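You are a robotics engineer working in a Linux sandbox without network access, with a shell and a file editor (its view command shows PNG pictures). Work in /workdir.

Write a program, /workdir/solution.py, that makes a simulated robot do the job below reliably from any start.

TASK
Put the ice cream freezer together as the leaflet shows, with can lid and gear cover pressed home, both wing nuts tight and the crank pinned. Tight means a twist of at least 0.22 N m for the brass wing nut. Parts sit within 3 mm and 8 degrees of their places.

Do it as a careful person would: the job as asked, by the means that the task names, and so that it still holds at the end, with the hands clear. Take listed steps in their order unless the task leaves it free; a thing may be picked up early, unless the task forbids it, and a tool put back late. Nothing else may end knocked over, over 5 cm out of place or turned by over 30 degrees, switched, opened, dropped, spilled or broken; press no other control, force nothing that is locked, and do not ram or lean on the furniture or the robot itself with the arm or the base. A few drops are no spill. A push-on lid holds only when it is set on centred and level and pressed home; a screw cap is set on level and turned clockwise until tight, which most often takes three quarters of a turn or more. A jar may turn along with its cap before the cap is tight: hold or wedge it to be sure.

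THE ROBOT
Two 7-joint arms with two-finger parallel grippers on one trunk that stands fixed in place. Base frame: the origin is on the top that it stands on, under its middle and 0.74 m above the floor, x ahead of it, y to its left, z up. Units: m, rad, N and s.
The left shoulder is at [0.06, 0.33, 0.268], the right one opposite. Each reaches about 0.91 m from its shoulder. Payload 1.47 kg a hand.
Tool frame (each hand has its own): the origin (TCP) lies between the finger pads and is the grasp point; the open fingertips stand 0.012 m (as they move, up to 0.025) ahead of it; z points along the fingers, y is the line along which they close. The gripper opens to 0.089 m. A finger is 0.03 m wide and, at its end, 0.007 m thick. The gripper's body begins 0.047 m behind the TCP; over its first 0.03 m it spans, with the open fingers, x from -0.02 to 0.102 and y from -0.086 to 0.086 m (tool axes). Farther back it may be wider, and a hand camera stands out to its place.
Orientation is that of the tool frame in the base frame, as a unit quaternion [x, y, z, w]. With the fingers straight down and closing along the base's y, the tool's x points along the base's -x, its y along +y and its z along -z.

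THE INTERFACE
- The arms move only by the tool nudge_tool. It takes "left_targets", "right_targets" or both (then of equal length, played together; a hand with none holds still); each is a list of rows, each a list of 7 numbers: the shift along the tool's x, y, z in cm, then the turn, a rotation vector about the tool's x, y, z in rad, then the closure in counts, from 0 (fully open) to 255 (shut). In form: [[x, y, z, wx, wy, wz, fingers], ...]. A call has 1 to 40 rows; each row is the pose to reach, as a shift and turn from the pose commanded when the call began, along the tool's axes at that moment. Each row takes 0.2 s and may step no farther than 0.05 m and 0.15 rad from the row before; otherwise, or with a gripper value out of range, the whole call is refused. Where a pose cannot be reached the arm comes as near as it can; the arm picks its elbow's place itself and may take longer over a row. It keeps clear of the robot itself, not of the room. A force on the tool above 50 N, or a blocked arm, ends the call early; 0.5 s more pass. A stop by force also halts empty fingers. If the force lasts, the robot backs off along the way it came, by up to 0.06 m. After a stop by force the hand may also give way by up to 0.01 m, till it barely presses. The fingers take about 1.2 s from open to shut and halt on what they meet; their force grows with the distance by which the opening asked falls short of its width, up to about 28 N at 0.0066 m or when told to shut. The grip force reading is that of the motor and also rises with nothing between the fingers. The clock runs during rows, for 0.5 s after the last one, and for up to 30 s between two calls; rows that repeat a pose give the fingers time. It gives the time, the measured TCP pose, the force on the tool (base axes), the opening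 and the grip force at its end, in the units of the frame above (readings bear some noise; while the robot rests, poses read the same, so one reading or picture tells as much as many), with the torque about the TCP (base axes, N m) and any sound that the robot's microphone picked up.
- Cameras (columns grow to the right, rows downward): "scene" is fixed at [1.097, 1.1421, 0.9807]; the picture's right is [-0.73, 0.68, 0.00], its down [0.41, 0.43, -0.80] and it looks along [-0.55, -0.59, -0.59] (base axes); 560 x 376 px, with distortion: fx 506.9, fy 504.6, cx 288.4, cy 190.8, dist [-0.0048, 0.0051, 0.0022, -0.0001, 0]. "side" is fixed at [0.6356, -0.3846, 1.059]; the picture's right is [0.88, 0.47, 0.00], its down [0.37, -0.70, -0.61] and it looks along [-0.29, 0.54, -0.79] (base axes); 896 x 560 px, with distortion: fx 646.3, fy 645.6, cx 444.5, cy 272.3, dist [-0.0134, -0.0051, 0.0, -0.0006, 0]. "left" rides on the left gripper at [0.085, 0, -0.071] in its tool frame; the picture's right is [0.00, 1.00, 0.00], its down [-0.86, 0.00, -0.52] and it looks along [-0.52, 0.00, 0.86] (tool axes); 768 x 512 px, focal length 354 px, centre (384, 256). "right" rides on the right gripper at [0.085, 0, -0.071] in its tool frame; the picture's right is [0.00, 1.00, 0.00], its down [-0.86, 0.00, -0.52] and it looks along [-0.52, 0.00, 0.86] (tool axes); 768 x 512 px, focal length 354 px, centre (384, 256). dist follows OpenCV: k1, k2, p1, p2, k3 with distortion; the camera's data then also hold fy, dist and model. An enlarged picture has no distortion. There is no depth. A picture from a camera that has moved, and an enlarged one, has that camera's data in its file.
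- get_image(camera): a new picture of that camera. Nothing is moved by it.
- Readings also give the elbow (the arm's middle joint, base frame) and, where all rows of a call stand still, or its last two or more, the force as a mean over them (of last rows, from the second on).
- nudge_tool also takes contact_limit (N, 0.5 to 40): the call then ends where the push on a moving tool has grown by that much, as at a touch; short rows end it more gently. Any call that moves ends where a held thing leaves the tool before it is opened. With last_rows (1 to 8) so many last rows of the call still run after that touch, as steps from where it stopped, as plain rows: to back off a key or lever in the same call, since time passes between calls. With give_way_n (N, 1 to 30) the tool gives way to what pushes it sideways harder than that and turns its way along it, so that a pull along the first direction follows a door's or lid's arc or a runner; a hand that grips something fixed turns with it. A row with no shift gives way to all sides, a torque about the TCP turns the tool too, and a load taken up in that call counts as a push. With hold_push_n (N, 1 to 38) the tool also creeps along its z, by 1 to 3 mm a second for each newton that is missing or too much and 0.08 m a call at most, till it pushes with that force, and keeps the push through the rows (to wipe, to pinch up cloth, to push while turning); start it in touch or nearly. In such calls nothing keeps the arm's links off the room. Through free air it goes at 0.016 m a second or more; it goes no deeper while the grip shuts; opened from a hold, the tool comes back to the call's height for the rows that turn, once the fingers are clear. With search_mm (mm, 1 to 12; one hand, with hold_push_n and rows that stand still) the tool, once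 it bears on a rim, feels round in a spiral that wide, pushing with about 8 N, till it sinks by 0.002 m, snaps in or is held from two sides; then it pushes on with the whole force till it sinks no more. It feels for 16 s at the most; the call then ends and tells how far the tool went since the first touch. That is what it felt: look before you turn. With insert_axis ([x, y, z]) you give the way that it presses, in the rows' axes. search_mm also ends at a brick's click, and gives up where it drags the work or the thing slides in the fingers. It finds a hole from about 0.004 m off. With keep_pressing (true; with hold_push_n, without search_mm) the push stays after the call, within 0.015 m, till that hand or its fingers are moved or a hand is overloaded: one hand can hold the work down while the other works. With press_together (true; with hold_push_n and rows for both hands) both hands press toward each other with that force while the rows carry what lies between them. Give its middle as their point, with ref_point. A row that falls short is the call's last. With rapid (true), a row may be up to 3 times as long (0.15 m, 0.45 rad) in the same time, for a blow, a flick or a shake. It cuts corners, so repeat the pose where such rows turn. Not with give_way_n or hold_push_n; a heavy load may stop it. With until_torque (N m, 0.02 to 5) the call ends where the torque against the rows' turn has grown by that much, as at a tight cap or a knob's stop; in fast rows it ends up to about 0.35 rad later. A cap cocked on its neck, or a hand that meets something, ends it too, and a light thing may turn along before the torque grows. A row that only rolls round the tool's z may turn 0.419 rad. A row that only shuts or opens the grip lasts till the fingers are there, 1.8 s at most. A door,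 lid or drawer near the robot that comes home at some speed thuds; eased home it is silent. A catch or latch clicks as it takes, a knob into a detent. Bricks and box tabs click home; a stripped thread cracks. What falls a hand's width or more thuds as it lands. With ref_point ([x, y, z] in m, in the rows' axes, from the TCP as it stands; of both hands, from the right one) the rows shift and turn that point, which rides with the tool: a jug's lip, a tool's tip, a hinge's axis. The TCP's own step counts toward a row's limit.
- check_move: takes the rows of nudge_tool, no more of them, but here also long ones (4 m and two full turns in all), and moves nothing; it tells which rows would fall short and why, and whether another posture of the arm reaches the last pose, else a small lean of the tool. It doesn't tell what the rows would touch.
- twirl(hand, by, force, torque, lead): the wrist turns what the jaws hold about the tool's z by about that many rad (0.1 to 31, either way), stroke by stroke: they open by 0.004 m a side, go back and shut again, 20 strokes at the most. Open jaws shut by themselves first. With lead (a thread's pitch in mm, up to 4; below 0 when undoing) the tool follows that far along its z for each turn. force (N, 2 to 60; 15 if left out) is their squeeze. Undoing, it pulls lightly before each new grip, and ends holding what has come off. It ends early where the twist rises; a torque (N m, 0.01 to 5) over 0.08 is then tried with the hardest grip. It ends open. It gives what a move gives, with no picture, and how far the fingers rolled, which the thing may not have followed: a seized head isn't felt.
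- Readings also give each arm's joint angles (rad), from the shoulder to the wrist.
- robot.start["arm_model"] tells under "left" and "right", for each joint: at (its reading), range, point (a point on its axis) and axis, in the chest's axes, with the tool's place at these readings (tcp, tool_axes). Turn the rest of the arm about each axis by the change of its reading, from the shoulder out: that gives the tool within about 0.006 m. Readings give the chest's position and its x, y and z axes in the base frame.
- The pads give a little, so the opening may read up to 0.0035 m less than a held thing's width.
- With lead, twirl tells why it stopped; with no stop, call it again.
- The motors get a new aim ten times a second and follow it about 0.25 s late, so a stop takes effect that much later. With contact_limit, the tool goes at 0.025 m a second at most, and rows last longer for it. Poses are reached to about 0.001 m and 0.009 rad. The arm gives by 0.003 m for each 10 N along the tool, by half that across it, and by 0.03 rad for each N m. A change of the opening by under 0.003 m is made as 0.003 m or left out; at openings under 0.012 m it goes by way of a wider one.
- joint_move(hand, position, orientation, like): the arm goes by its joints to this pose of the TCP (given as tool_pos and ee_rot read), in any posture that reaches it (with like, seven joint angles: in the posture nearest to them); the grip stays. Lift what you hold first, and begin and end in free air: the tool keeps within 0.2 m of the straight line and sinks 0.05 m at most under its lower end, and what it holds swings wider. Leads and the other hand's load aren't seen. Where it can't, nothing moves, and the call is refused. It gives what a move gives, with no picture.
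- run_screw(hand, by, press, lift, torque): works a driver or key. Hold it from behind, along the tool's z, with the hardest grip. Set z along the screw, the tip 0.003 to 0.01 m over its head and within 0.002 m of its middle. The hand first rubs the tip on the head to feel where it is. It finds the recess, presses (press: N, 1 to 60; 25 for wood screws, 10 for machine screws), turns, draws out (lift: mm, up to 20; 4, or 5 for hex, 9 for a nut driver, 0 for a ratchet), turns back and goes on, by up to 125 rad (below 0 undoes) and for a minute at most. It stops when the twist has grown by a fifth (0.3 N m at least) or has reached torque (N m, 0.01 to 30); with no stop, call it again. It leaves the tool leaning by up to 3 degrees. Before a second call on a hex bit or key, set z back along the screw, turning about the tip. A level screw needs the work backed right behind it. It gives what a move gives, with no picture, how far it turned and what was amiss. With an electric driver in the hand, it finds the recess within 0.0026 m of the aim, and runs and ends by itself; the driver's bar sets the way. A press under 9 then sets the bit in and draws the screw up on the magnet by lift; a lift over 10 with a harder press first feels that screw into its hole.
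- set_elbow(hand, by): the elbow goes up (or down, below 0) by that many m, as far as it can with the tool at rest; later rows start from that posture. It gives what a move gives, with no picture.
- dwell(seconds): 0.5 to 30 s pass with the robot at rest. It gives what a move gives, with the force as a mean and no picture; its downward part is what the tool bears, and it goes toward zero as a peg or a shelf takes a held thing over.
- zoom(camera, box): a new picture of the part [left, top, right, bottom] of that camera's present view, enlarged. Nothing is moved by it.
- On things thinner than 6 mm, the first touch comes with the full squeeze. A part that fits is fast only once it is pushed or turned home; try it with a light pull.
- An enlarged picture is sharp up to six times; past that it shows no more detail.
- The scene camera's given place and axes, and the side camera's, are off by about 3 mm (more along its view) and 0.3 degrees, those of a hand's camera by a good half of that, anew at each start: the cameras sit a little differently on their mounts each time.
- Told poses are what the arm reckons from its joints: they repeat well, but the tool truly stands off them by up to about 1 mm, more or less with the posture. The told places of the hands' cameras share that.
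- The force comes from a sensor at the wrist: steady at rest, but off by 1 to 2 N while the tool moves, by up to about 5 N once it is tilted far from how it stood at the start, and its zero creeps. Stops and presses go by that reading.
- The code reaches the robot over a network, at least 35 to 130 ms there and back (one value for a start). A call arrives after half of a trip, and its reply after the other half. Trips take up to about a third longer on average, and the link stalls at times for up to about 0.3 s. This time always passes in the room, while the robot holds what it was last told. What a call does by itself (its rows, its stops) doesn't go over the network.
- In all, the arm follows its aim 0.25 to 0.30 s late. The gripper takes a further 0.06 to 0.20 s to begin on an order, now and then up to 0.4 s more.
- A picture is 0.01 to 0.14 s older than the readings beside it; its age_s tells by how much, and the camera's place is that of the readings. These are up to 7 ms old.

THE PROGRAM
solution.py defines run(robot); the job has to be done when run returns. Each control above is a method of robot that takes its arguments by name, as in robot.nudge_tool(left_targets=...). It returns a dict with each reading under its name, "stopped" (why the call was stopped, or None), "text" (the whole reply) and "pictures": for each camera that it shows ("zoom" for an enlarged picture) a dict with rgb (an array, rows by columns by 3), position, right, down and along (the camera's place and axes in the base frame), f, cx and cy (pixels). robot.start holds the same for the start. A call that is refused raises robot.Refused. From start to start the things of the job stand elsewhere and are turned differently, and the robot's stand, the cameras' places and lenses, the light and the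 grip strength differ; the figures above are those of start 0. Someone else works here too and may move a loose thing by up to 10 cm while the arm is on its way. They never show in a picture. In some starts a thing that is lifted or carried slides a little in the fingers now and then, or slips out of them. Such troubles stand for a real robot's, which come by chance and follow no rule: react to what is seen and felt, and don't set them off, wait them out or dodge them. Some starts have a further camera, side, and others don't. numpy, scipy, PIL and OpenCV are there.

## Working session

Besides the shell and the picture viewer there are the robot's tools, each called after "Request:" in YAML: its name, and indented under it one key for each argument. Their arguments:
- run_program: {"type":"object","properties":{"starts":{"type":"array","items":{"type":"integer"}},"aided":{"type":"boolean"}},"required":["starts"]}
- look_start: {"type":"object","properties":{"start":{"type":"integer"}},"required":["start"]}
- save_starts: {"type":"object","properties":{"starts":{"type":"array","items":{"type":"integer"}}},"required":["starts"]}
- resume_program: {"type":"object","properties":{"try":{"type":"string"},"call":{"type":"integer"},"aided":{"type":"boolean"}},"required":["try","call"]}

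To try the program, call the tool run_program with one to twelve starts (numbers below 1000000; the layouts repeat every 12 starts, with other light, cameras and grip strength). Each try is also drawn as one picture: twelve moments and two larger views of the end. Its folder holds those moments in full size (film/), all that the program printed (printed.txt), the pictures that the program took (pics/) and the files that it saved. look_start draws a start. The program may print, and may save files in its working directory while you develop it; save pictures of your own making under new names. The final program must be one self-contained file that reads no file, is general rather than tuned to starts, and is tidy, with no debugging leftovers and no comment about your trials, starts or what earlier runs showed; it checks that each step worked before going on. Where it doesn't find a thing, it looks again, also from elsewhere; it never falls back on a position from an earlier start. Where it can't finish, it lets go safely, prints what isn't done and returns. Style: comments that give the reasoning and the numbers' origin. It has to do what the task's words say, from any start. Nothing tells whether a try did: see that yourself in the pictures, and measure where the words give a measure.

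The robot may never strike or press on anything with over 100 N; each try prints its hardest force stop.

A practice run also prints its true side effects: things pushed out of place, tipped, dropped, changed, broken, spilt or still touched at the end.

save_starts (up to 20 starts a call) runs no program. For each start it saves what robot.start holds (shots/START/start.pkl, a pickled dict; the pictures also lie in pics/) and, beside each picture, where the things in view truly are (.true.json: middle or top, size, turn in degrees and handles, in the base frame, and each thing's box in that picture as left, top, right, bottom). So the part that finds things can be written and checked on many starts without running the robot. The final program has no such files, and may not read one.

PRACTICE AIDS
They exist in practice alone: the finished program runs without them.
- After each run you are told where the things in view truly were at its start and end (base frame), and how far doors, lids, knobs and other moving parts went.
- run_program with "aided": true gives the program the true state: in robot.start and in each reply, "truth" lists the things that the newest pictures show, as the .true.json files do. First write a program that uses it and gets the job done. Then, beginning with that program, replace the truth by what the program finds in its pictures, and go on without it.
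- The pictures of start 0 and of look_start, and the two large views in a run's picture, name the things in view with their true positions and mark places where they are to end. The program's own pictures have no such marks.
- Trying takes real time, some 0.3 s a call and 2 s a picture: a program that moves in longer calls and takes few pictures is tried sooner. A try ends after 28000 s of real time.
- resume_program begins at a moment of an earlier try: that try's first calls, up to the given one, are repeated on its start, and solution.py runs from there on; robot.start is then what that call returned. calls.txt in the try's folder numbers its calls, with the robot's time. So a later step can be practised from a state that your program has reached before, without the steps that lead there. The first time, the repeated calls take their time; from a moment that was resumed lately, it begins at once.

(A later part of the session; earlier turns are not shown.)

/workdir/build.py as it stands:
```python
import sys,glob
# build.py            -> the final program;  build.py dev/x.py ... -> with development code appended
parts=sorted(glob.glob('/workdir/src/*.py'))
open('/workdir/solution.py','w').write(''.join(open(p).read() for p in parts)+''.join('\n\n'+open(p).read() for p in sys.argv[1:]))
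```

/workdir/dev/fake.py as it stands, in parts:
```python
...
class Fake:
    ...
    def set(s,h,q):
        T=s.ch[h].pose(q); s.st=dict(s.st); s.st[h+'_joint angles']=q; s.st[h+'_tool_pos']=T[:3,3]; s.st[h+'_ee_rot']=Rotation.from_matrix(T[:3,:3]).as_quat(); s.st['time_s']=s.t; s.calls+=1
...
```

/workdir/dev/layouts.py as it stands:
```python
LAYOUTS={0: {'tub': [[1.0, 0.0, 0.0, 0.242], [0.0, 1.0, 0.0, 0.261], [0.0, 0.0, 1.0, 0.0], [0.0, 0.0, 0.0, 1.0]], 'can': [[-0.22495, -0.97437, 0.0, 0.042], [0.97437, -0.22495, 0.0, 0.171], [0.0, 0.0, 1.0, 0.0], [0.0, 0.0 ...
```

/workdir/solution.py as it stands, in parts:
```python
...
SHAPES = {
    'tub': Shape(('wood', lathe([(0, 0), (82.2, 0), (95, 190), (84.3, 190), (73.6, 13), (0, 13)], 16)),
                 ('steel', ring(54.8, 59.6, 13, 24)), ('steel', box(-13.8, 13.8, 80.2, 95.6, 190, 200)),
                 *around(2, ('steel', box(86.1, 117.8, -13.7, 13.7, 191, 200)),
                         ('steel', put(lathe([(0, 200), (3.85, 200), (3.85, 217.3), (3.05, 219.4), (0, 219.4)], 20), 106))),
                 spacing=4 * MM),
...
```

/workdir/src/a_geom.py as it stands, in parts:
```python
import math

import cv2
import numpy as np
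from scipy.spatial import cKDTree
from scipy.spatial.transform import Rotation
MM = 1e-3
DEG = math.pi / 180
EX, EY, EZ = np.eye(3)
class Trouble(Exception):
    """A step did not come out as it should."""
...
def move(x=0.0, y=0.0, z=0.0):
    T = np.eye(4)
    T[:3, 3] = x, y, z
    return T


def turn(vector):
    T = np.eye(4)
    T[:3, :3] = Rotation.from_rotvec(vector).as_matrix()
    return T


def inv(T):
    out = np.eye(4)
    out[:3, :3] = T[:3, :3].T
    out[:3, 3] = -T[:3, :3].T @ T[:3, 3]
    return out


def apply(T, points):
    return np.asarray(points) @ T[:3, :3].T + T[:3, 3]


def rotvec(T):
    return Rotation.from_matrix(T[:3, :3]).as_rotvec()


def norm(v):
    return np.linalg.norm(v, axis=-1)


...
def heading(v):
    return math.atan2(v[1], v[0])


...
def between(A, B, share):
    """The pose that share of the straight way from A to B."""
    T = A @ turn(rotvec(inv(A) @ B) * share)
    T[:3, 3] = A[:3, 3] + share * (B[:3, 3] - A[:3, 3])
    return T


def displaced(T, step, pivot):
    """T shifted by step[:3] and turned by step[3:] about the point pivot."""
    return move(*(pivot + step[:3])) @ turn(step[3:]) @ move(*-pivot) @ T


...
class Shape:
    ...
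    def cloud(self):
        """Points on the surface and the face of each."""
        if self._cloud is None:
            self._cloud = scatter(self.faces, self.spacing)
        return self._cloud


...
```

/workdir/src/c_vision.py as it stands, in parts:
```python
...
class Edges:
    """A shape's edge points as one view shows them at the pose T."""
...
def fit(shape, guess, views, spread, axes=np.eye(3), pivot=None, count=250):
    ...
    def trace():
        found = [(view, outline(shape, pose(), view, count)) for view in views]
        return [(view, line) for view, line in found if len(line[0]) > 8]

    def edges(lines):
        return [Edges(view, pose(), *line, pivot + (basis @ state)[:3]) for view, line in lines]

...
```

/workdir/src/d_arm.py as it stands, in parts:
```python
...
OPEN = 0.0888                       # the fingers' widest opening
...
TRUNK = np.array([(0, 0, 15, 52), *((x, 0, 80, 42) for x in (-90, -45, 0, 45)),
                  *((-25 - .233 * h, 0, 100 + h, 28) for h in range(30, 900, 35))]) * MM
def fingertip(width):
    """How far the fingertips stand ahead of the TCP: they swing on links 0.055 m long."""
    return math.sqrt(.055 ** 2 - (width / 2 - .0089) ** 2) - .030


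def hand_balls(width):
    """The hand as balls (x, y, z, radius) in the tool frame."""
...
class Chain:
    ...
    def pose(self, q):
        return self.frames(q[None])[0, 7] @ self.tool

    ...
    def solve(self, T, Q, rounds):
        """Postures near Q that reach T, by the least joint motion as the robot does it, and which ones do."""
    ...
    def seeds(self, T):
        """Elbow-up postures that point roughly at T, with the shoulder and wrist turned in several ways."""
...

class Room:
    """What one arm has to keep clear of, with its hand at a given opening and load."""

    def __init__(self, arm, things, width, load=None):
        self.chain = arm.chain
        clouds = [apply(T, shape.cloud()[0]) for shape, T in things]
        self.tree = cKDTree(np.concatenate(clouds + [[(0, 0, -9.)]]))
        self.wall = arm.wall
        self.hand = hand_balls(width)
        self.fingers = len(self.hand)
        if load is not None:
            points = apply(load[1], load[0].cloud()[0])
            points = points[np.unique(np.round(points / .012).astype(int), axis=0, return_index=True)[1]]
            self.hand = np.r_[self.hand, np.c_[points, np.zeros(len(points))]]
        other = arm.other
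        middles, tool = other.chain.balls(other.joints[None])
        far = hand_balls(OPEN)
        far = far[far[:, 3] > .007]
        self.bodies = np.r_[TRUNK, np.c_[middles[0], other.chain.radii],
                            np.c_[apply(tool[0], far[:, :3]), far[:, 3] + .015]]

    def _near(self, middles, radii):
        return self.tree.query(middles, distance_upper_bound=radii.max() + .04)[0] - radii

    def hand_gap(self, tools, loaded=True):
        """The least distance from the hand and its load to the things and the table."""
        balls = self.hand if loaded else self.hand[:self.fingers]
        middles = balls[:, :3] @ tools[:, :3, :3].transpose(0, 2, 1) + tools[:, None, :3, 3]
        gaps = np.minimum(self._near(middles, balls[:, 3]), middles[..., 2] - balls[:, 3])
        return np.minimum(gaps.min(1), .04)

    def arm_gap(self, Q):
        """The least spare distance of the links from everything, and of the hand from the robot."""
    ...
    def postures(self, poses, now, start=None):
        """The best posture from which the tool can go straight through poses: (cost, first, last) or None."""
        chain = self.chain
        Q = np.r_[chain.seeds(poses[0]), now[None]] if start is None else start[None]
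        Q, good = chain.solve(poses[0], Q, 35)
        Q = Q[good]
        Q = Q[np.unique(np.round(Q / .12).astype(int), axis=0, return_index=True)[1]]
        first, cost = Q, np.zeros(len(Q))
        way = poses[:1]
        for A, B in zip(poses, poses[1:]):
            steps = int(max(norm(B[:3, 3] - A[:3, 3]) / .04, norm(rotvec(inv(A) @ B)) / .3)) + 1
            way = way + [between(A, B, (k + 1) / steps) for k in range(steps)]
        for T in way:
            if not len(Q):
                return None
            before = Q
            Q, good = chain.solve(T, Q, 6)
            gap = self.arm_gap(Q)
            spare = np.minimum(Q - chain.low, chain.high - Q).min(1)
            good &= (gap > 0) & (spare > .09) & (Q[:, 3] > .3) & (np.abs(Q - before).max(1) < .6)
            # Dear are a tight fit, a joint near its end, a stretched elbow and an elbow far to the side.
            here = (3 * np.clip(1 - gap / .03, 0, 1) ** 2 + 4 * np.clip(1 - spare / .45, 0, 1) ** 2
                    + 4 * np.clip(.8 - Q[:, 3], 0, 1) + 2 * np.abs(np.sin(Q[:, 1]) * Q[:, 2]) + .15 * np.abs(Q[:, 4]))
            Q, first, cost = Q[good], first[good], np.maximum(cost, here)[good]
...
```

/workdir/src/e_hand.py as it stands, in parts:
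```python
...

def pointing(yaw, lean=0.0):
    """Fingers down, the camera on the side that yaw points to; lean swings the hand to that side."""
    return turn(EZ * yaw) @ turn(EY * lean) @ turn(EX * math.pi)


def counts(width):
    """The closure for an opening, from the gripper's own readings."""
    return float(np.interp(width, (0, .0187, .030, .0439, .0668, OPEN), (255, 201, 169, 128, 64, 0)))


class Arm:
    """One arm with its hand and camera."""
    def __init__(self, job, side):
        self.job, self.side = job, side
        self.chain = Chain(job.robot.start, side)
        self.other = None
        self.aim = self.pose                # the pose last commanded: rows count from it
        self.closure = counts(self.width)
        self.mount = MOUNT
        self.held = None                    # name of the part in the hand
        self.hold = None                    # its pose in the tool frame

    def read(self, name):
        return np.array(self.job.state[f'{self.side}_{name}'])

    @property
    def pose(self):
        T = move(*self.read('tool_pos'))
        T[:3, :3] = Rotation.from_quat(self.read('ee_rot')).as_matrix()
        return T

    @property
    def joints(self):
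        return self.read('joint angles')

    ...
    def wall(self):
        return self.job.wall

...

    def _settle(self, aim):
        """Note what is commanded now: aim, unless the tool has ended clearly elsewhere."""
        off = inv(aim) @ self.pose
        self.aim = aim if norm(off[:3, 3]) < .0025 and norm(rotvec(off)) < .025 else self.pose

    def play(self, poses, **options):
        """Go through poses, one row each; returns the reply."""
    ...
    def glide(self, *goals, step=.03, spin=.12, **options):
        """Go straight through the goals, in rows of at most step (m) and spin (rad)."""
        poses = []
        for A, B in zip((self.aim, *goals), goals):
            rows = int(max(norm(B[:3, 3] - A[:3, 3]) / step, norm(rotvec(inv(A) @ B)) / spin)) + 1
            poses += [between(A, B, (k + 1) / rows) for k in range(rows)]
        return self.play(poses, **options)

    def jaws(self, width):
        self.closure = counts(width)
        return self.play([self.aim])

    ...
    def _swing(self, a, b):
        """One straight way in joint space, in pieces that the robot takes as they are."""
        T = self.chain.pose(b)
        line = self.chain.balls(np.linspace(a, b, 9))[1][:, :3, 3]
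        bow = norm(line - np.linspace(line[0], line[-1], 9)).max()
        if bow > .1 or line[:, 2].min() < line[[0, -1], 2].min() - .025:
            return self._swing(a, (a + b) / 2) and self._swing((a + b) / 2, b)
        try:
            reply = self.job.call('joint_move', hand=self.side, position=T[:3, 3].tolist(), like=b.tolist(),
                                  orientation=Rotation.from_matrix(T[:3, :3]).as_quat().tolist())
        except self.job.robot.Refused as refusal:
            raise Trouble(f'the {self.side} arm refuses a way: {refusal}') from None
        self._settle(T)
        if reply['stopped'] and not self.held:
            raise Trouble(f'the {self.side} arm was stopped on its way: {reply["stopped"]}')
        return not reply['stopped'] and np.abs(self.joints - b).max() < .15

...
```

```bash
cd /workdir; python3 - <<'EOF'
p='src/a_geom.py'; s=open(p).read()
s=s.replace("import math\n\nimport cv2","import copy\nimport math\nfrom collections import namedtuple\nfrom dataclasses import dataclass\n\nimport cv2")
s=s.replace("from scipy.spatial import cKDTree","from scipy.spatial import Delaunay, cKDTree")
s=s.replace('''def displaced(T, step, pivot):''','''def line(poses, step, spin):
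    """Poses on the straight ways through poses, at most step (m) and spin (rad) apart, without the first."""
    out = []
    for A, B in zip(poses, poses[1:]):
        count = int(max(norm(B[:3, 3] - A[:3, 3]) / step, norm(rotvec(inv(A) @ B)) / spin)) + 1
        out += [between(A, B, (k + 1) / count) for k in range(count)]
    return out


def displaced(T, step, pivot):''')
open(p,'w').write(s)

p='src/c_vision.py'; s=open(p).read()
s=s.replace("return [(view, line) for view, line in found if len(line[0]) > 8]","return [(view, points) for view, points in found if len(points[0]) > 8]").replace("[Edges(view, pose(), *line, pivot + (basis @ state)[:3]) for view, line in lines]","[Edges(view, pose(), *points, pivot + (basis @ state)[:3]) for view, points in lines]")
open(p,'w').write(s)

p='src/d_arm.py'; s=open(p).read()
a=s.index('class Room:'); b=s.index('    def _near(')
s=s[:a]+'''class Room:
    """What one arm has to keep clear of: things, the wall, the trunk and the other arm in a given posture."""

    def __init__(self, arm, things, other_joints):
        self.chain, self.wall = arm.chain, arm.job.wall
        self.tree = cKDTree(np.concatenate([apply(T, shape.cloud()[0]) for shape, T in things] + [[-9 * EZ]]),
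                            balanced_tree=False)
        other = arm.other.chain
        middles, tool = other.balls(other_joints[None])
        far = hand_balls(OPEN)
        far = far[far[:, 3] > .007]
        self.bodies = np.r_[TRUNK, np.c_[middles[0], other.radii], np.c_[apply(tool[0], far[:, :3]), far[:, 3] + .015]]
        self.hand = far

    def holding(self, width, shape=None, hold=None):
        """The same room for the hand at an opening, and with a shape at the pose hold in it."""
        room = copy.copy(self)
        room.hand = hand_balls(width)
        if shape is not None:
            points = shape.cloud()[0]
            points = points[np.unique(np.round(points / (shape.radius / 7)), axis=0, return_index=True)[1]]
            room.hand = np.r_[room.hand, np.c_[apply(hold, points), np.zeros(len(points))]]
        return room

'''+s[b:]
s=s.replace('''    def hand_gap(self, tools, loaded=True):
        """The least distance from the hand and its load to the things and the table."""
        balls = self.hand if loaded else self.hand[:self.fingers]
        middles = balls[:, :3] @ tools[:, :3, :3].transpose(0, 2, 1) + tools[:, None, :3, 3]
        gaps = np.minimum(self._near(middles, balls[:, 3]), middles[..., 2] - balls[:, 3])
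        return np.minimum(gaps.min(1), .04)
''','''    def hand_gap(self, tools, table=0.0):
        """The least distance from the hand and its load to the things and to the height table."""
        tools, radii = np.asarray(tools), self.hand[:, 3]
        middles = self.hand[:, :3] @ tools[:, :3, :3].transpose(0, 2, 1) + tools[:, None, :3, 3]
        gaps = np.minimum(self._near(middles, radii), middles[..., 2] - radii - table)
        return np.minimum(gaps.min(1), .04)
''')
a=s.index("        Q = np.r_[chain.seeds(poses[0]), now[None]] if"); b=s.index("            if not len(Q):\n                return None\n            before")
s=s[:a]+'''        # Stretched out, the arm holds the point 0.25 m behind the TCP 0.72 m from its shoulder.
        if any(norm(apply(T, -.25 * EZ) - chain.points[1]) > .72 for T in poses):
            return None
        Q = np.r_[chain.seeds(poses[0]), now[None]] if start is None else start[None]
        Q, good = chain.solve(poses[0], Q, 25)
        Q = Q[good]
        Q = Q[np.unique(np.round(Q / .12).astype(int), axis=0, return_index=True)[1]]
        first, cost = Q, np.zeros(len(Q))
        for T in poses[:1] + line(poses, .05, .4):
'''+s[b:]
open(p,'w').write(s)

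p='src/e_hand.py'; s=open(p).read()
a=s.index('def pointing'); b=s.index('def counts')
s=s[:a]+s[b:]
a=s.index("    @property\n    def wall"); b=s.index("    def _settle")
s=s[:a]+'''    def room(self, without=(), parked=False):
        """The room for the hand as it is; parked counts on the other arm being parked."""
        things = [(SHAPES[name], T) for name, T in self.job.places.items() if name not in (*without, self.held)]
        room = Room(self, things, self.other.rest if parked else self.other.joints)
        return room.holding(self.width, SHAPES.get(self.held), self.hold)

'''+s[b:]
a=s.index("        poses = []\n        for A, B in zip((self.aim"); b=s.index("    def jaws")
s=s[:a]+"        return self.play(line([self.aim, *goals], step, spin), **options)\n\n"+s[b:]
s=s.replace("""        line = self.chain.balls(np.linspace(a, b, 9))[1][:, :3, 3]
        bow = norm(line - np.linspace(line[0], line[-1], 9)).max()
        if bow > .1 or line[:, 2].min() < line[[0, -1], 2].min() - .025:""","""        path = self.chain.balls(np.linspace(a, b, 9))[1][:, :3, 3]
        bow = norm(path - np.linspace(path[0], path[-1], 9)).max()
        if bow > .1 or path[:, 2].min() < path[[0, -1], 2].min() - .025:""")
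s=s.replace("        self.hold = None                    # its pose in the tool frame\n","        self.hold = None                    # its pose in the tool frame\n        self.rest = self.joints             # the posture in which it waits for the other arm\n")
open(p,'w').write(s)
EOF
git init -q . 2>/dev/null; rm -rf .git
mv src/f_job.py src/h_job.py
cat > src/f_parts.py <<'EOF'


# ---------------------------------------------------------------------------
# How each part rests, how it may be held and where it belongs
# ---------------------------------------------------------------------------

def pointing(yaw, lean=0.0):
    """Fingers down, the camera on the side that yaw points to; lean swings the hand to that side."""
    return turn(EZ * yaw) @ turn(EY * lean) @ turn(EX * math.pi)


def at(x=0, y=0, z=0, about=EZ, by=0):
    """A pose from mm and degrees."""
    return move(x * MM, y * MM, z * MM) @ turn(about * by * DEG)


def turns(count):
    return [at(by=360 * k / count) for k in range(count)]


@dataclass(eq=False)
class Grip:
    pose: np.ndarray                # of the tool, in the part's frame
    width: float                    # of the part between the fingers
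    spare: float                    # how much wider they open to take it
    final: bool                     # whether it can be fitted like this
    cost: float


def grips(point, yaw, leans, width, reach=0, shift=0, spare=16, final=True, cost=0.0):
    """Grips on point (a pose) from above, leaning toward yaw, with the camera on either side.

    The fingertips pass the point by reach, and their middle line passes it shift to the side (mm).
    """
    slide = move(shift * MM, 0, reach * MM - fingertip(width * MM))
    return [Grip(point @ pointing(yaw * DEG, lean * DEG) @ slide @ roll, width * MM, spare * MM, final, cost)
            for lean in leans for roll in turns(2)]


@dataclass
class Part:
    rests: list                     # poses in which it lies still on the table
    twins: list                     # turns that leave it as it is
    grips: list
    seats: list                     # where it may end, in the tub's frame
    way_in: np.ndarray              # from its seat back to where it is clear of the others


def anyhow(x, z):
    """A seat in which the part may be turned any way."""
    return [at(x, 0, z) @ T for T in turns(12)]


UPRIGHT = [at()]
ROUND = turns(12)
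HANDLE = at(0, 48, -80, EX, -90)
NUT = dict(
    rests=[at(), at(z=9, about=EX, by=90)], twins=turns(2), way_in=.025 * EZ,
    # It is turned by its hub. It is stood up by its wing tips, which lie only 9 mm over the
    # table before and 17 mm after, so a corner of the pads has to take them.
    grips=grips(at(z=2.5), 0, [0], 18)[:1] + grips(at(z=17), 90, [20, 28], 47.5, 5, 9, 12, final=False)
    + grips(at(z=17), 90, [90], 47.5, 7, spare=12, final=False))
PARTS = {
    'tub': Part(UPRIGHT, [at()], [grip for yaw in (45, 67.5, 112.5, 135, 225, 247.5, 270, 292.5, 315)
                                  for grip in grips(at(by=yaw - 90) @ at(0, 87, 170, EX, -4), 0, [0], 10.5, spare=24)],
                [], EZ),
    # The can is wider than the jaws open, so it is taken by its wall.
    'can': Part(UPRIGHT, ROUND, grips(at(0, 45.3, 132), 0, [0], 5.5, spare=20), anyhow(0, 13), .2 * EZ),
    'dasher': Part([at(z=31.8, about=EY, by=90) @ at(by=45)], turns(4),
                   grips(at(z=184), 45, [22, 32, 55, 68], 8.5, 12, spare=20), anyhow(0, 16), .19 * EZ),
    'lid': Part(UPRIGHT, ROUND, grips(at(z=14), 0, [0], 28)[:1], anyhow(0, 159), .085 * EZ),
    'frame': Part(UPRIGHT, [at()], grips(at(z=12), 90, [0], 60) + grips(at(z=16), 90, [15, -15], 60, cost=.5),
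                  [at(z=200)], .042 * EZ),
    'nut 1': Part(seats=anyhow(-106, 216), **NUT),
    'nut 2': Part(seats=anyhow(106, 216), **NUT),
    # Only the thin first 11 mm of the fingers fit into the housing beside the gear's hub.
    'gear': Part(UPRIGHT, ROUND, grips(at(z=17.5), 0, [0], 20)[:1], anyhow(0, 204), .045 * EZ),
    'cover': Part(UPRIGHT, ROUND, grips(at(z=19.5), 0, [0], 16.5)[:1], anyhow(0, 226), .03 * EZ),
    # The crank is stood up by its handle, so that its hub can then be taken by the sides.
    'crank': Part([at(z=9.9, about=EX, by=96)] + [at(z=13, about=EY, by=by) for by in (90, -90)], [at()],
                  grips(at(), 90, [65], 23.7, 1, -3) + grips(at(), 90, [45], 23.7, -1, -4, cost=.5)
                  + [grip for yaw in (0, 180) for lean, reach, shift in ((45, 4, 6), (65, 4, 2), (90, 9, 0))
                     for grip in grips(HANDLE, yaw, [lean], 23, reach, shift, final=False)],
                  [at(0, 108.8, 220.3)], .052 * EY),
    # The fingertips have to stay above the crank's hub, 6 mm over the shaft.
    'pin': Part(UPRIGHT, ROUND, grips(at(z=30.5), 0, [0], 12.2)[:1], anyhow(0, 0), .04 * EZ),
}
PARTS['pin'].seats = [at(0, 126.6, 203.6) @ T for T in ROUND]
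EOF
cat > src/g_plan.py <<'EOF'


# ---------------------------------------------------------------------------
# Planning: which hand takes a part how, and where it changes its grip
# ---------------------------------------------------------------------------

BACK = .07          # from this far behind a grip the camera has it in the middle of its picture

# One arm's visit to a pose of the part: from posture, the tool goes straight to tool.
Visit = namedtuple('Visit', 'cost arm grip posture tool')


def best(visits):
    return min(filter(None, visits), key=lambda visit: visit.cost, default=None)


class Planner:
    """Plans the moves of one part among the things as they stand now."""

    def __init__(self, job, name):
        self.job, self.name = job, name
        self.part, self.shape = PARTS[name], SHAPES[name]
        self.rooms = {arm: arm.room([name], parked=True) for arm in job.arms}
        self.known = {}

    def _visit(self, arm, grip, tool, spare, way_in, picking, stroke=0.0):
        """The empty hand comes or goes along its own z, the full one along way_in."""
        room = self.rooms[arm]
        empty = [tool @ move(z=-BACK), tool]
        full = [tool, move(*way_in) @ tool]
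        turning = [tool @ turn(EZ * stroke * share) for share in (0, .5, 1)] if stroke else [tool]
        shut, wide = room.holding(grip.width), room.holding(grip.width + spare)
        if shut.hand_gap([tool])[0] < 0:
            return None
        # The table's height is known better than any thing's place, hence 0.01 m to its credit.
        gap = min(wide.hand_gap(line(empty, .012, 1) + line(turning, 1, .3), -.01).min(),
                  shut.hand_gap(line(full, .012, 1), -.01).min())
        if gap < .0005:
            return None
        poses = empty + full[1:] if picking else full[::-1] + turning[1:] + [turning[-1] @ move(z=-.05)]
        found = room.holding(grip.width + spare).postures(poses, arm.joints)
        if found is None:
            return None
        return Visit(found[0] + grip.cost + 3 * max(1 - gap / .012, 0) ** 2, arm, grip, found[1], tool)

    def take(self, arm, grip, T):
        return best(self._visit(arm, grip, T @ twin @ grip.pose, grip.spare, .04 * EZ, True) for twin in self.part.twins)

    def lay(self, arm, grip, T):
        """Setting the part down on the table at T."""
        room = self.rooms[arm].holding(grip.width, self.shape, inv(grip.pose))
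        tools = [T @ twin @ grip.pose for twin in self.part.twins[:4]]
        return best(self._visit(arm, grip, tool, grip.spare, .04 * EZ, False)
                    for tool in tools if room.hand_gap([tool], -1)[0] > .008)

    def seat(self, arm, grip):
        """Fitting the part."""
        tub = self.job.places['tub']
        stroke = math.pi if self.name.startswith('nut') else 0.0
        return best(self._visit(arm, grip, tub @ T @ grip.pose, .003, tub[:3, :3] @ self.part.way_in, False, stroke)
                    for T in self.part.seats)

    def _once(self, method, *arguments):
        key = method, *(x.tobytes() if isinstance(x, np.ndarray) else x for x in arguments)
        if key not in self.known:
            self.known[key] = method(*arguments)
        return self.known[key]

    def stops(self, T):
        """Poses on free table at which the part may wait for a new grip, in a mixed order."""
        spots = self.job.spots(self.name, T[:3, 3])
        poses = [move(*spot) @ yaw @ move(*-apply(rest, self.shape.middle) * (1, 1, 0)) @ rest
                 for spot in spots for yaw in turns(12) for rest in self.part.rests]
        return [poses[k] for k in np.random.default_rng(0).permutation(len(poses))]

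    def hops(self, T, count):
        """The cheapest way found from T to the seat in count hops: (cost, first take, its end), or None."""
        ways = []
        pairs = [(arm, grip) for arm in self.job.arms for grip in self.part.grips if grip.final or count > 1]
        if count == 1:
            for arm, grip in pairs:
                take = self._once(self.take, arm, grip, T)
                end = take and self._once(self.seat, arm, grip)
                if end:
                    ways.append((take.cost + end.cost, take, None))
        else:
            takes = sorted(filter(None, (self._once(self.take, *pair, T) for pair in pairs)), key=lambda take: take.cost)
            for stop in self.waiting if takes else ():
                for take in takes[:6]:
                    end = self._once(self.lay, take.arm, take.grip, stop)
                    rest = end and self._once(self.hops, stop, count - 1)
                    if rest:
                        ways.append((take.cost + end.cost + rest[0], take, stop))
                    if end:
                        break
                if len(ways) >= (8 if count == self.depth else 2):
                    break
        return min(ways, key=lambda way: way[0], default=None)

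    def plan(self):
        """The first hop of a good way: how to take the part, and where to set it down (None: its seat)."""
        T = self.job.places[self.name]
        self.waiting, ways = self.stops(T), []
        for self.depth in (1, 2, 3):
            way = self.hops(T, self.depth)
            ways += [way] if way else []
            if ways and min(way[0] for way in ways) < 4.5 * self.depth + 5:
                break
        if not ways:
            raise Trouble(f'no hand can take the {self.name} to its place')
        return min(ways, key=lambda way: way[0])
EOF
cat > src/h_job.py <<'EOF'


class Job:
    def __init__(self, robot):
        self.robot, self.state = robot, robot.start
        self.places = {}
        self.wall = []
        self.table = None
        self.arms = self.left, self.right = Arm(self, 'left'), Arm(self, 'right')
        self.left.other, self.right.other = self.right, self.left

    def call(self, name, **arguments):
        reply = getattr(self.robot, name)(**arguments)
        if 'left_tool_pos' in reply:
            self.state = reply
        return reply

    def take_stock(self):
        """Work out from the things' places where there is table, and where the wall may be."""
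        ahead = self.places['tub'][:3, 0]
        feet = [arm.chain.foot for arm in self.arms]
        self.table = Delaunay(np.array([T[:3, 3] for T in self.places.values()] + feet)[:, :2])
        # The wall is behind both the leaflet's stand and the arms' feet.
        rear = min(ahead @ self.places['leaflet'][:3, 3] - .19, *(ahead @ foot - .07 for foot in feet))
        self.wall = [(ahead, rear)]

    def spots(self, name, near, count=5):
        """Open spots on the table, in easy reach."""
        grid = np.mgrid[-.2:.9:.02, -.6:.9:.02, 0:1].reshape(3, -1).T
        grid = grid[self.table.find_simplex(grid[:, :2]) >= 0]
        things = np.concatenate([apply(T, SHAPES[other].cloud()[0][::5]) for other, T in self.places.items()
                                 if other != name] + [TRUNK[:5, :3]]) * (1, 1, 0)
        free = cKDTree(things).query(grid)[0] - SHAPES[name].radius
        reach = np.min([norm(grid - arm.chain.foot) for arm in self.arms], 0)
        merit = np.minimum(free, .1) - .5 * np.clip(np.abs(reach - .38) - .08, 0, 1) - .03 * norm(grid - near)
        merit[(free < .02) | (reach < .2)] = -9
        spots = []
        while len(spots) < count and merit.max() > -9:
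            spots.append(grid[merit.argmax()])
            merit[norm(grid - spots[-1]) < .12] = -9
        return spots

    def choose_rests(self):
        """Waiting postures: upper arm upright, hand high on the arm's own side, shoulder bulge off the tub."""
        tub = self.places['tub']
        for arm in self.arms:
            mirror = arm.chain.mirror
            out = heading(tub[:3, 0]) - mirror * 60 * DEG if arm is self.left else -30 * DEG
            shoulder = heading(tub[:3, 3] - arm.chain.foot) - 10 * DEG if arm is self.left else out
            arm.rest = np.array([mirror * shoulder, -.15, mirror * (out - shoulder), 1.6, 0, 1.5, 0])
EOF
cat > /tmp/t.py <<'EOF'
import sys
exec(open('/workdir/solution.py').read()); exec(open('/workdir/dev/fake.py').read())
ORDER=['can','dasher','lid','frame','nut 1','nut 2','gear','cover','crank','pin']
d,rot=float(sys.argv[1]),float(sys.argv[2])
for n in map(int,sys.argv[3:]):
    job=Job(Fake(n)); job.places={k:np.array(T) for k,T in LAYOUTS[n%12].items()}; job.take_stock()
    tub=job.places['tub']
    if n not in(6,9): job.places['tub']=move(d*.85,-d*.52)@tub@at(by=rot)
    job.choose_rests()
    for a in job.arms: job.robot.set(a.side,a.rest)
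    job.state=job.robot.st
    out=f'{n}: rest gaps {[float(a.room().arm_gap(a.rest[None])[0].round(3)) for a in job.arms]} '
    for name in ORDER:
        t=time.time(); P=Planner(job,name)
        seats=[(P._once(P.seat,a,g)) for a in job.arms for g in P.part.grips if g.final]
        sb=best(seats)
        if sb is None: out+=f'| {name} NO SEAT '
        else:
            try:
                c,take,stop=P.plan(); out+=f'| {name} {take.arm.side[0]}{P.part.grips.index(take.grip)} d{P.depth} {c:.1f} ({take.cost:.1f}/{sb.arm.side[0]}{sb.cost:.1f}) {time.time()-t:.0f}s '
            except Trouble: out+=f'| {name} NO TAKE {time.time()-t:.0f}s '
        job.places[name]=job.places['tub']@PARTS[name].seats[0]@(at(z=-6) if name[:3]=='nut' else at())
    print(out,flush=True)
EOF
python3 build.py dev/layouts.py dev/common.py; export OMP_NUM_THREADS=1 OPENBLAS_NUM_THREADS=1; (timeout 550 python3 /tmp/t.py .045 0 0 1 2 3 4 5 > /tmp/o1 2>&1 &  timeout 550 python3 /tmp/t.py .045 0 6 7 8 9 10 11 >/tmp/o2 2>&1; wait); cat /tmp/o1 /tmp/o2
```

```text
0: rest gaps [0.04, 0.04] | can l1 d1 4.2 (2.8/r1.1) 3s | dasher r5 d1 2.7 (1.4/r0.8) 6s | lid r0 d1 2.1 (1.0/r1.1) 1s | frame l2 d1 6.9 (3.5/r0.9) 0s | nut 1 l3 d2 6.7 (2.5/r2.6) 3s | nut 2 l5 d3 8.7 (1.0/l1.7) 11s | gear l0 d1 4.0 (1.2/r2.2) 1s | cover l0 d1 2.6 (1.2/r0.9) 1s | crank l13 d2 7.6 (1.2/l2.2) 3s | pin l0 d1 6.5 (1.9/l4.6) 1s 
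1: rest gaps [0.04, 0.04] | can l1 d1 2.4 (1.2/l1.2) 2s | dasher l4 d1 2.8 (1.9/l0.8) 7s | lid NO TAKE 1s | frame l2 d1 5.2 (3.5/l1.1) 0s | nut 1 NO TAKE 1s | nut 2 l5 d3 11.7 (3.0/l1.6) 13s | gear l0 d1 4.0 (1.8/l2.2) 1s | cover l0 d1 2.2 (1.3/l0.9) 1s | crank NO TAKE 0s | pin l0 d1 4.4 (1.3/l3.1) 1s 
2: rest gaps [0.04, 0.04] | can r1 d1 2.1 (0.8/l1.1) 2s | dasher r5 d1 2.7 (1.3/l0.8) 6s | lid l0 d1 3.3 (1.8/r1.1) 1s | frame l2 d1 7.0 (3.5/r0.9) 0s | nut 1 r5 d3 8.0 (1.6/r1.6) 11s | nut 2 l3 d2 5.5 (1.9/l1.5) 3s | gear l0 d1 3.8 (1.1/r2.2) 1s | cover l0 d1 2.4 (1.1/r0.9) 1s | crank l13 d2 9.4 (3.4/l2.2) 5s | pin l0 d1 5.9 (1.5/l4.5) 1s 
3: rest gaps [0.04, 0.04] | can r1 d1 2.0 (0.8/l1.1) 2s | dasher l7 d1 2.7 (1.0/l0.8) 5s | lid l0 d1 2.2 (1.0/r1.1) 1s | frame l2 d1 5.4 (3.6/r0.9) 0s | nut 1 r6 d3 7.3 (0.9/r1.6) 11s | nut 2 NO TAKE 1s | gear l0 d1 4.9 (2.6/r2.2) 1s | cover l0 d1 2.0 (1.1/r0.9) 1s | crank l13 d2 6.9 (1.1/l2.0) 2s | pin l0 d1 6.0 (2.9/l3.1) 1s 
4: rest gaps [0.04, 0.04] | can r1 d1 2.1 (1.0/r1.1) 2s | dasher r5 d1 2.7 (1.3/r0.8) 5s | lid l0 d1 2.3 (1.0/r1.1) 1s | frame l2 d1 6.2 (3.5/r0.9) 0s | nut 1 l3 d2 9.8 (5.0/r2.4) 2s | nut 2 l5 d3 9.9 (2.1/l1.7) 10s | gear l0 d1 6.2 (3.9/r2.2) 1s | cover l0 d1 2.1 (1.1/r0.9) 1s | crank l13 d2 7.4 (1.1/l2.2) 3s | pin l0 d1 4.7 (1.2/l3.6) 1s 
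5: rest gaps [0.04, 0.04] | can r1 d1 2.2 (0.9/l1.1) 2s | dasher l7 d1 2.7 (1.0/l0.8) 5s | lid l0 d1 2.3 (1.1/r1.1) 1s | frame l2 d1 5.4 (3.6/r0.9) 0s | nut 1 l5 d3 12.1 (3.0/r1.7) 10s | nut 2 l6 d3 8.1 (1.1/l1.5) 9s | gear l0 d1 4.0 (1.7/r2.2) 1s | cover l0 d1 2.3 (1.3/r0.9) 1s | crank l13 d2 7.0 (1.0/l2.2) 2s | pin l0 d1 5.6 (2.5/l3.1) 1s 
6: rest gaps [0.014, 0.04] | can r1 d1 1.8 (0.9/l0.9) 3s | dasher NO TAKE 6s | lid l0 d1 4.0 (2.7/r0.9) 1s | frame r0 d1 1.6 (0.9/r0.7) 1s | nut 1 NO TAKE 1s | nut 2 r3 d2 13.5 (11.1/r0.9) 3s | gear l0 d1 3.3 (0.8/r2.0) 1s | cover l0 d1 1.9 (0.8/r0.6) 1s | crank l11 d2 6.7 (1.1/l2.1) 2s | pin l0 d1 4.3 (0.8/r2.8) 1s 
7: rest gaps [0.04, 0.04] | can r1 d1 2.0 (0.9/r1.1) 2s | dasher r5 d1 2.5 (1.1/l0.8) 6s | lid r0 d1 2.5 (1.4/r1.1) 1s | frame l2 d1 9.5 (3.7/r0.9) 0s | nut 1 l3 d2 6.0 (2.0/r1.6) 2s | nut 2 r3 d2 8.8 (4.4/l1.6) 3s | gear l0 d1 5.5 (1.3/r2.2) 1s | cover l0 d1 3.7 (1.0/r0.9) 1s | crank l13 d2 8.3 (2.4/l2.2) 4s | pin l0 d1 6.6 (1.0/l5.7) 1s 
8: rest gaps [0.04, 0.04] | can r1 d1 1.9 (0.8/r1.0) 3s | dasher r5 d1 2.4 (1.1/r0.8) 6s | lid l0 d1 4.5 (3.2/r1.1) 1s | frame r4 d1 5.8 (4.4/r0.9) 1s | nut 1 l3 d2 7.5 (3.0/r1.7) 4s | nut 2 l3 d2 5.4 (2.1/l1.6) 3s | gear l0 d1 3.5 (1.2/r2.2) 1s | cover l0 d1 2.2 (1.3/r0.8) 1s | crank l13 d2 7.5 (1.4/l2.2) 3s | pin NO TAKE 0s 
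9: rest gaps [0.018, 0.04] | can r1 d1 2.1 (0.8/l0.9) 2s | dasher NO TAKE 5s | lid r0 d1 2.6 (1.5/r1.1) 1s | frame l0 d1 2.6 (1.5/r0.8) 0s | nut 1 l5 d3 8.8 (1.1/r2.3) 12s | nut 2 r6 d3 6.0 (0.7/l0.9) 10s | gear NO TAKE 1s | cover l0 d1 1.6 (0.7/l0.9) 1s | crank NO TAKE 54s | pin l0 d1 3.2 (0.7/l2.5) 1s 
10: rest gaps [0.04, 0.04] | can r1 d1 2.0 (0.9/r1.1) 2s | dasher l7 d1 2.8 (1.1/l0.8) 5s | lid l0 d1 4.1 (2.9/r1.1) 1s | frame l2 d1 5.4 (3.5/r0.9) 0s | nut 1 l3 d2 11.2 (7.4/r1.6) 3s | nut 2 r3 d2 7.4 (3.3/l1.6) 3s | gear l0 d1 3.8 (1.5/r2.2) 1s | cover l0 d1 9.4 (8.4/r0.9) 1s | crank l13 d2 7.1 (1.1/l2.2) 2s | pin l0 d1 4.3 (1.1/l3.1) 1s 
11: rest gaps [0.04, 0.04] | can r1 d1 1.8 (0.7/r1.1) 2s | dasher l4 d1 2.6 (1.7/l0.8) 5s | lid l0 d1 2.2 (1.0/r1.1) 1s | frame l2 d1 5.3 (3.5/r0.9) 0s | nut 1 NO TAKE 1s | nut 2 l5 d3 9.8 (1.7/l1.6) 9s | gear l0 d1 4.8 (2.5/r2.2) 1s | cover l0 d1 2.1 (1.2/r0.9) 1s | crank l13 d2 7.3 (1.2/l2.3) 3s | pin l0 d1 4.2 (1.1/l3.1) 1s 
```

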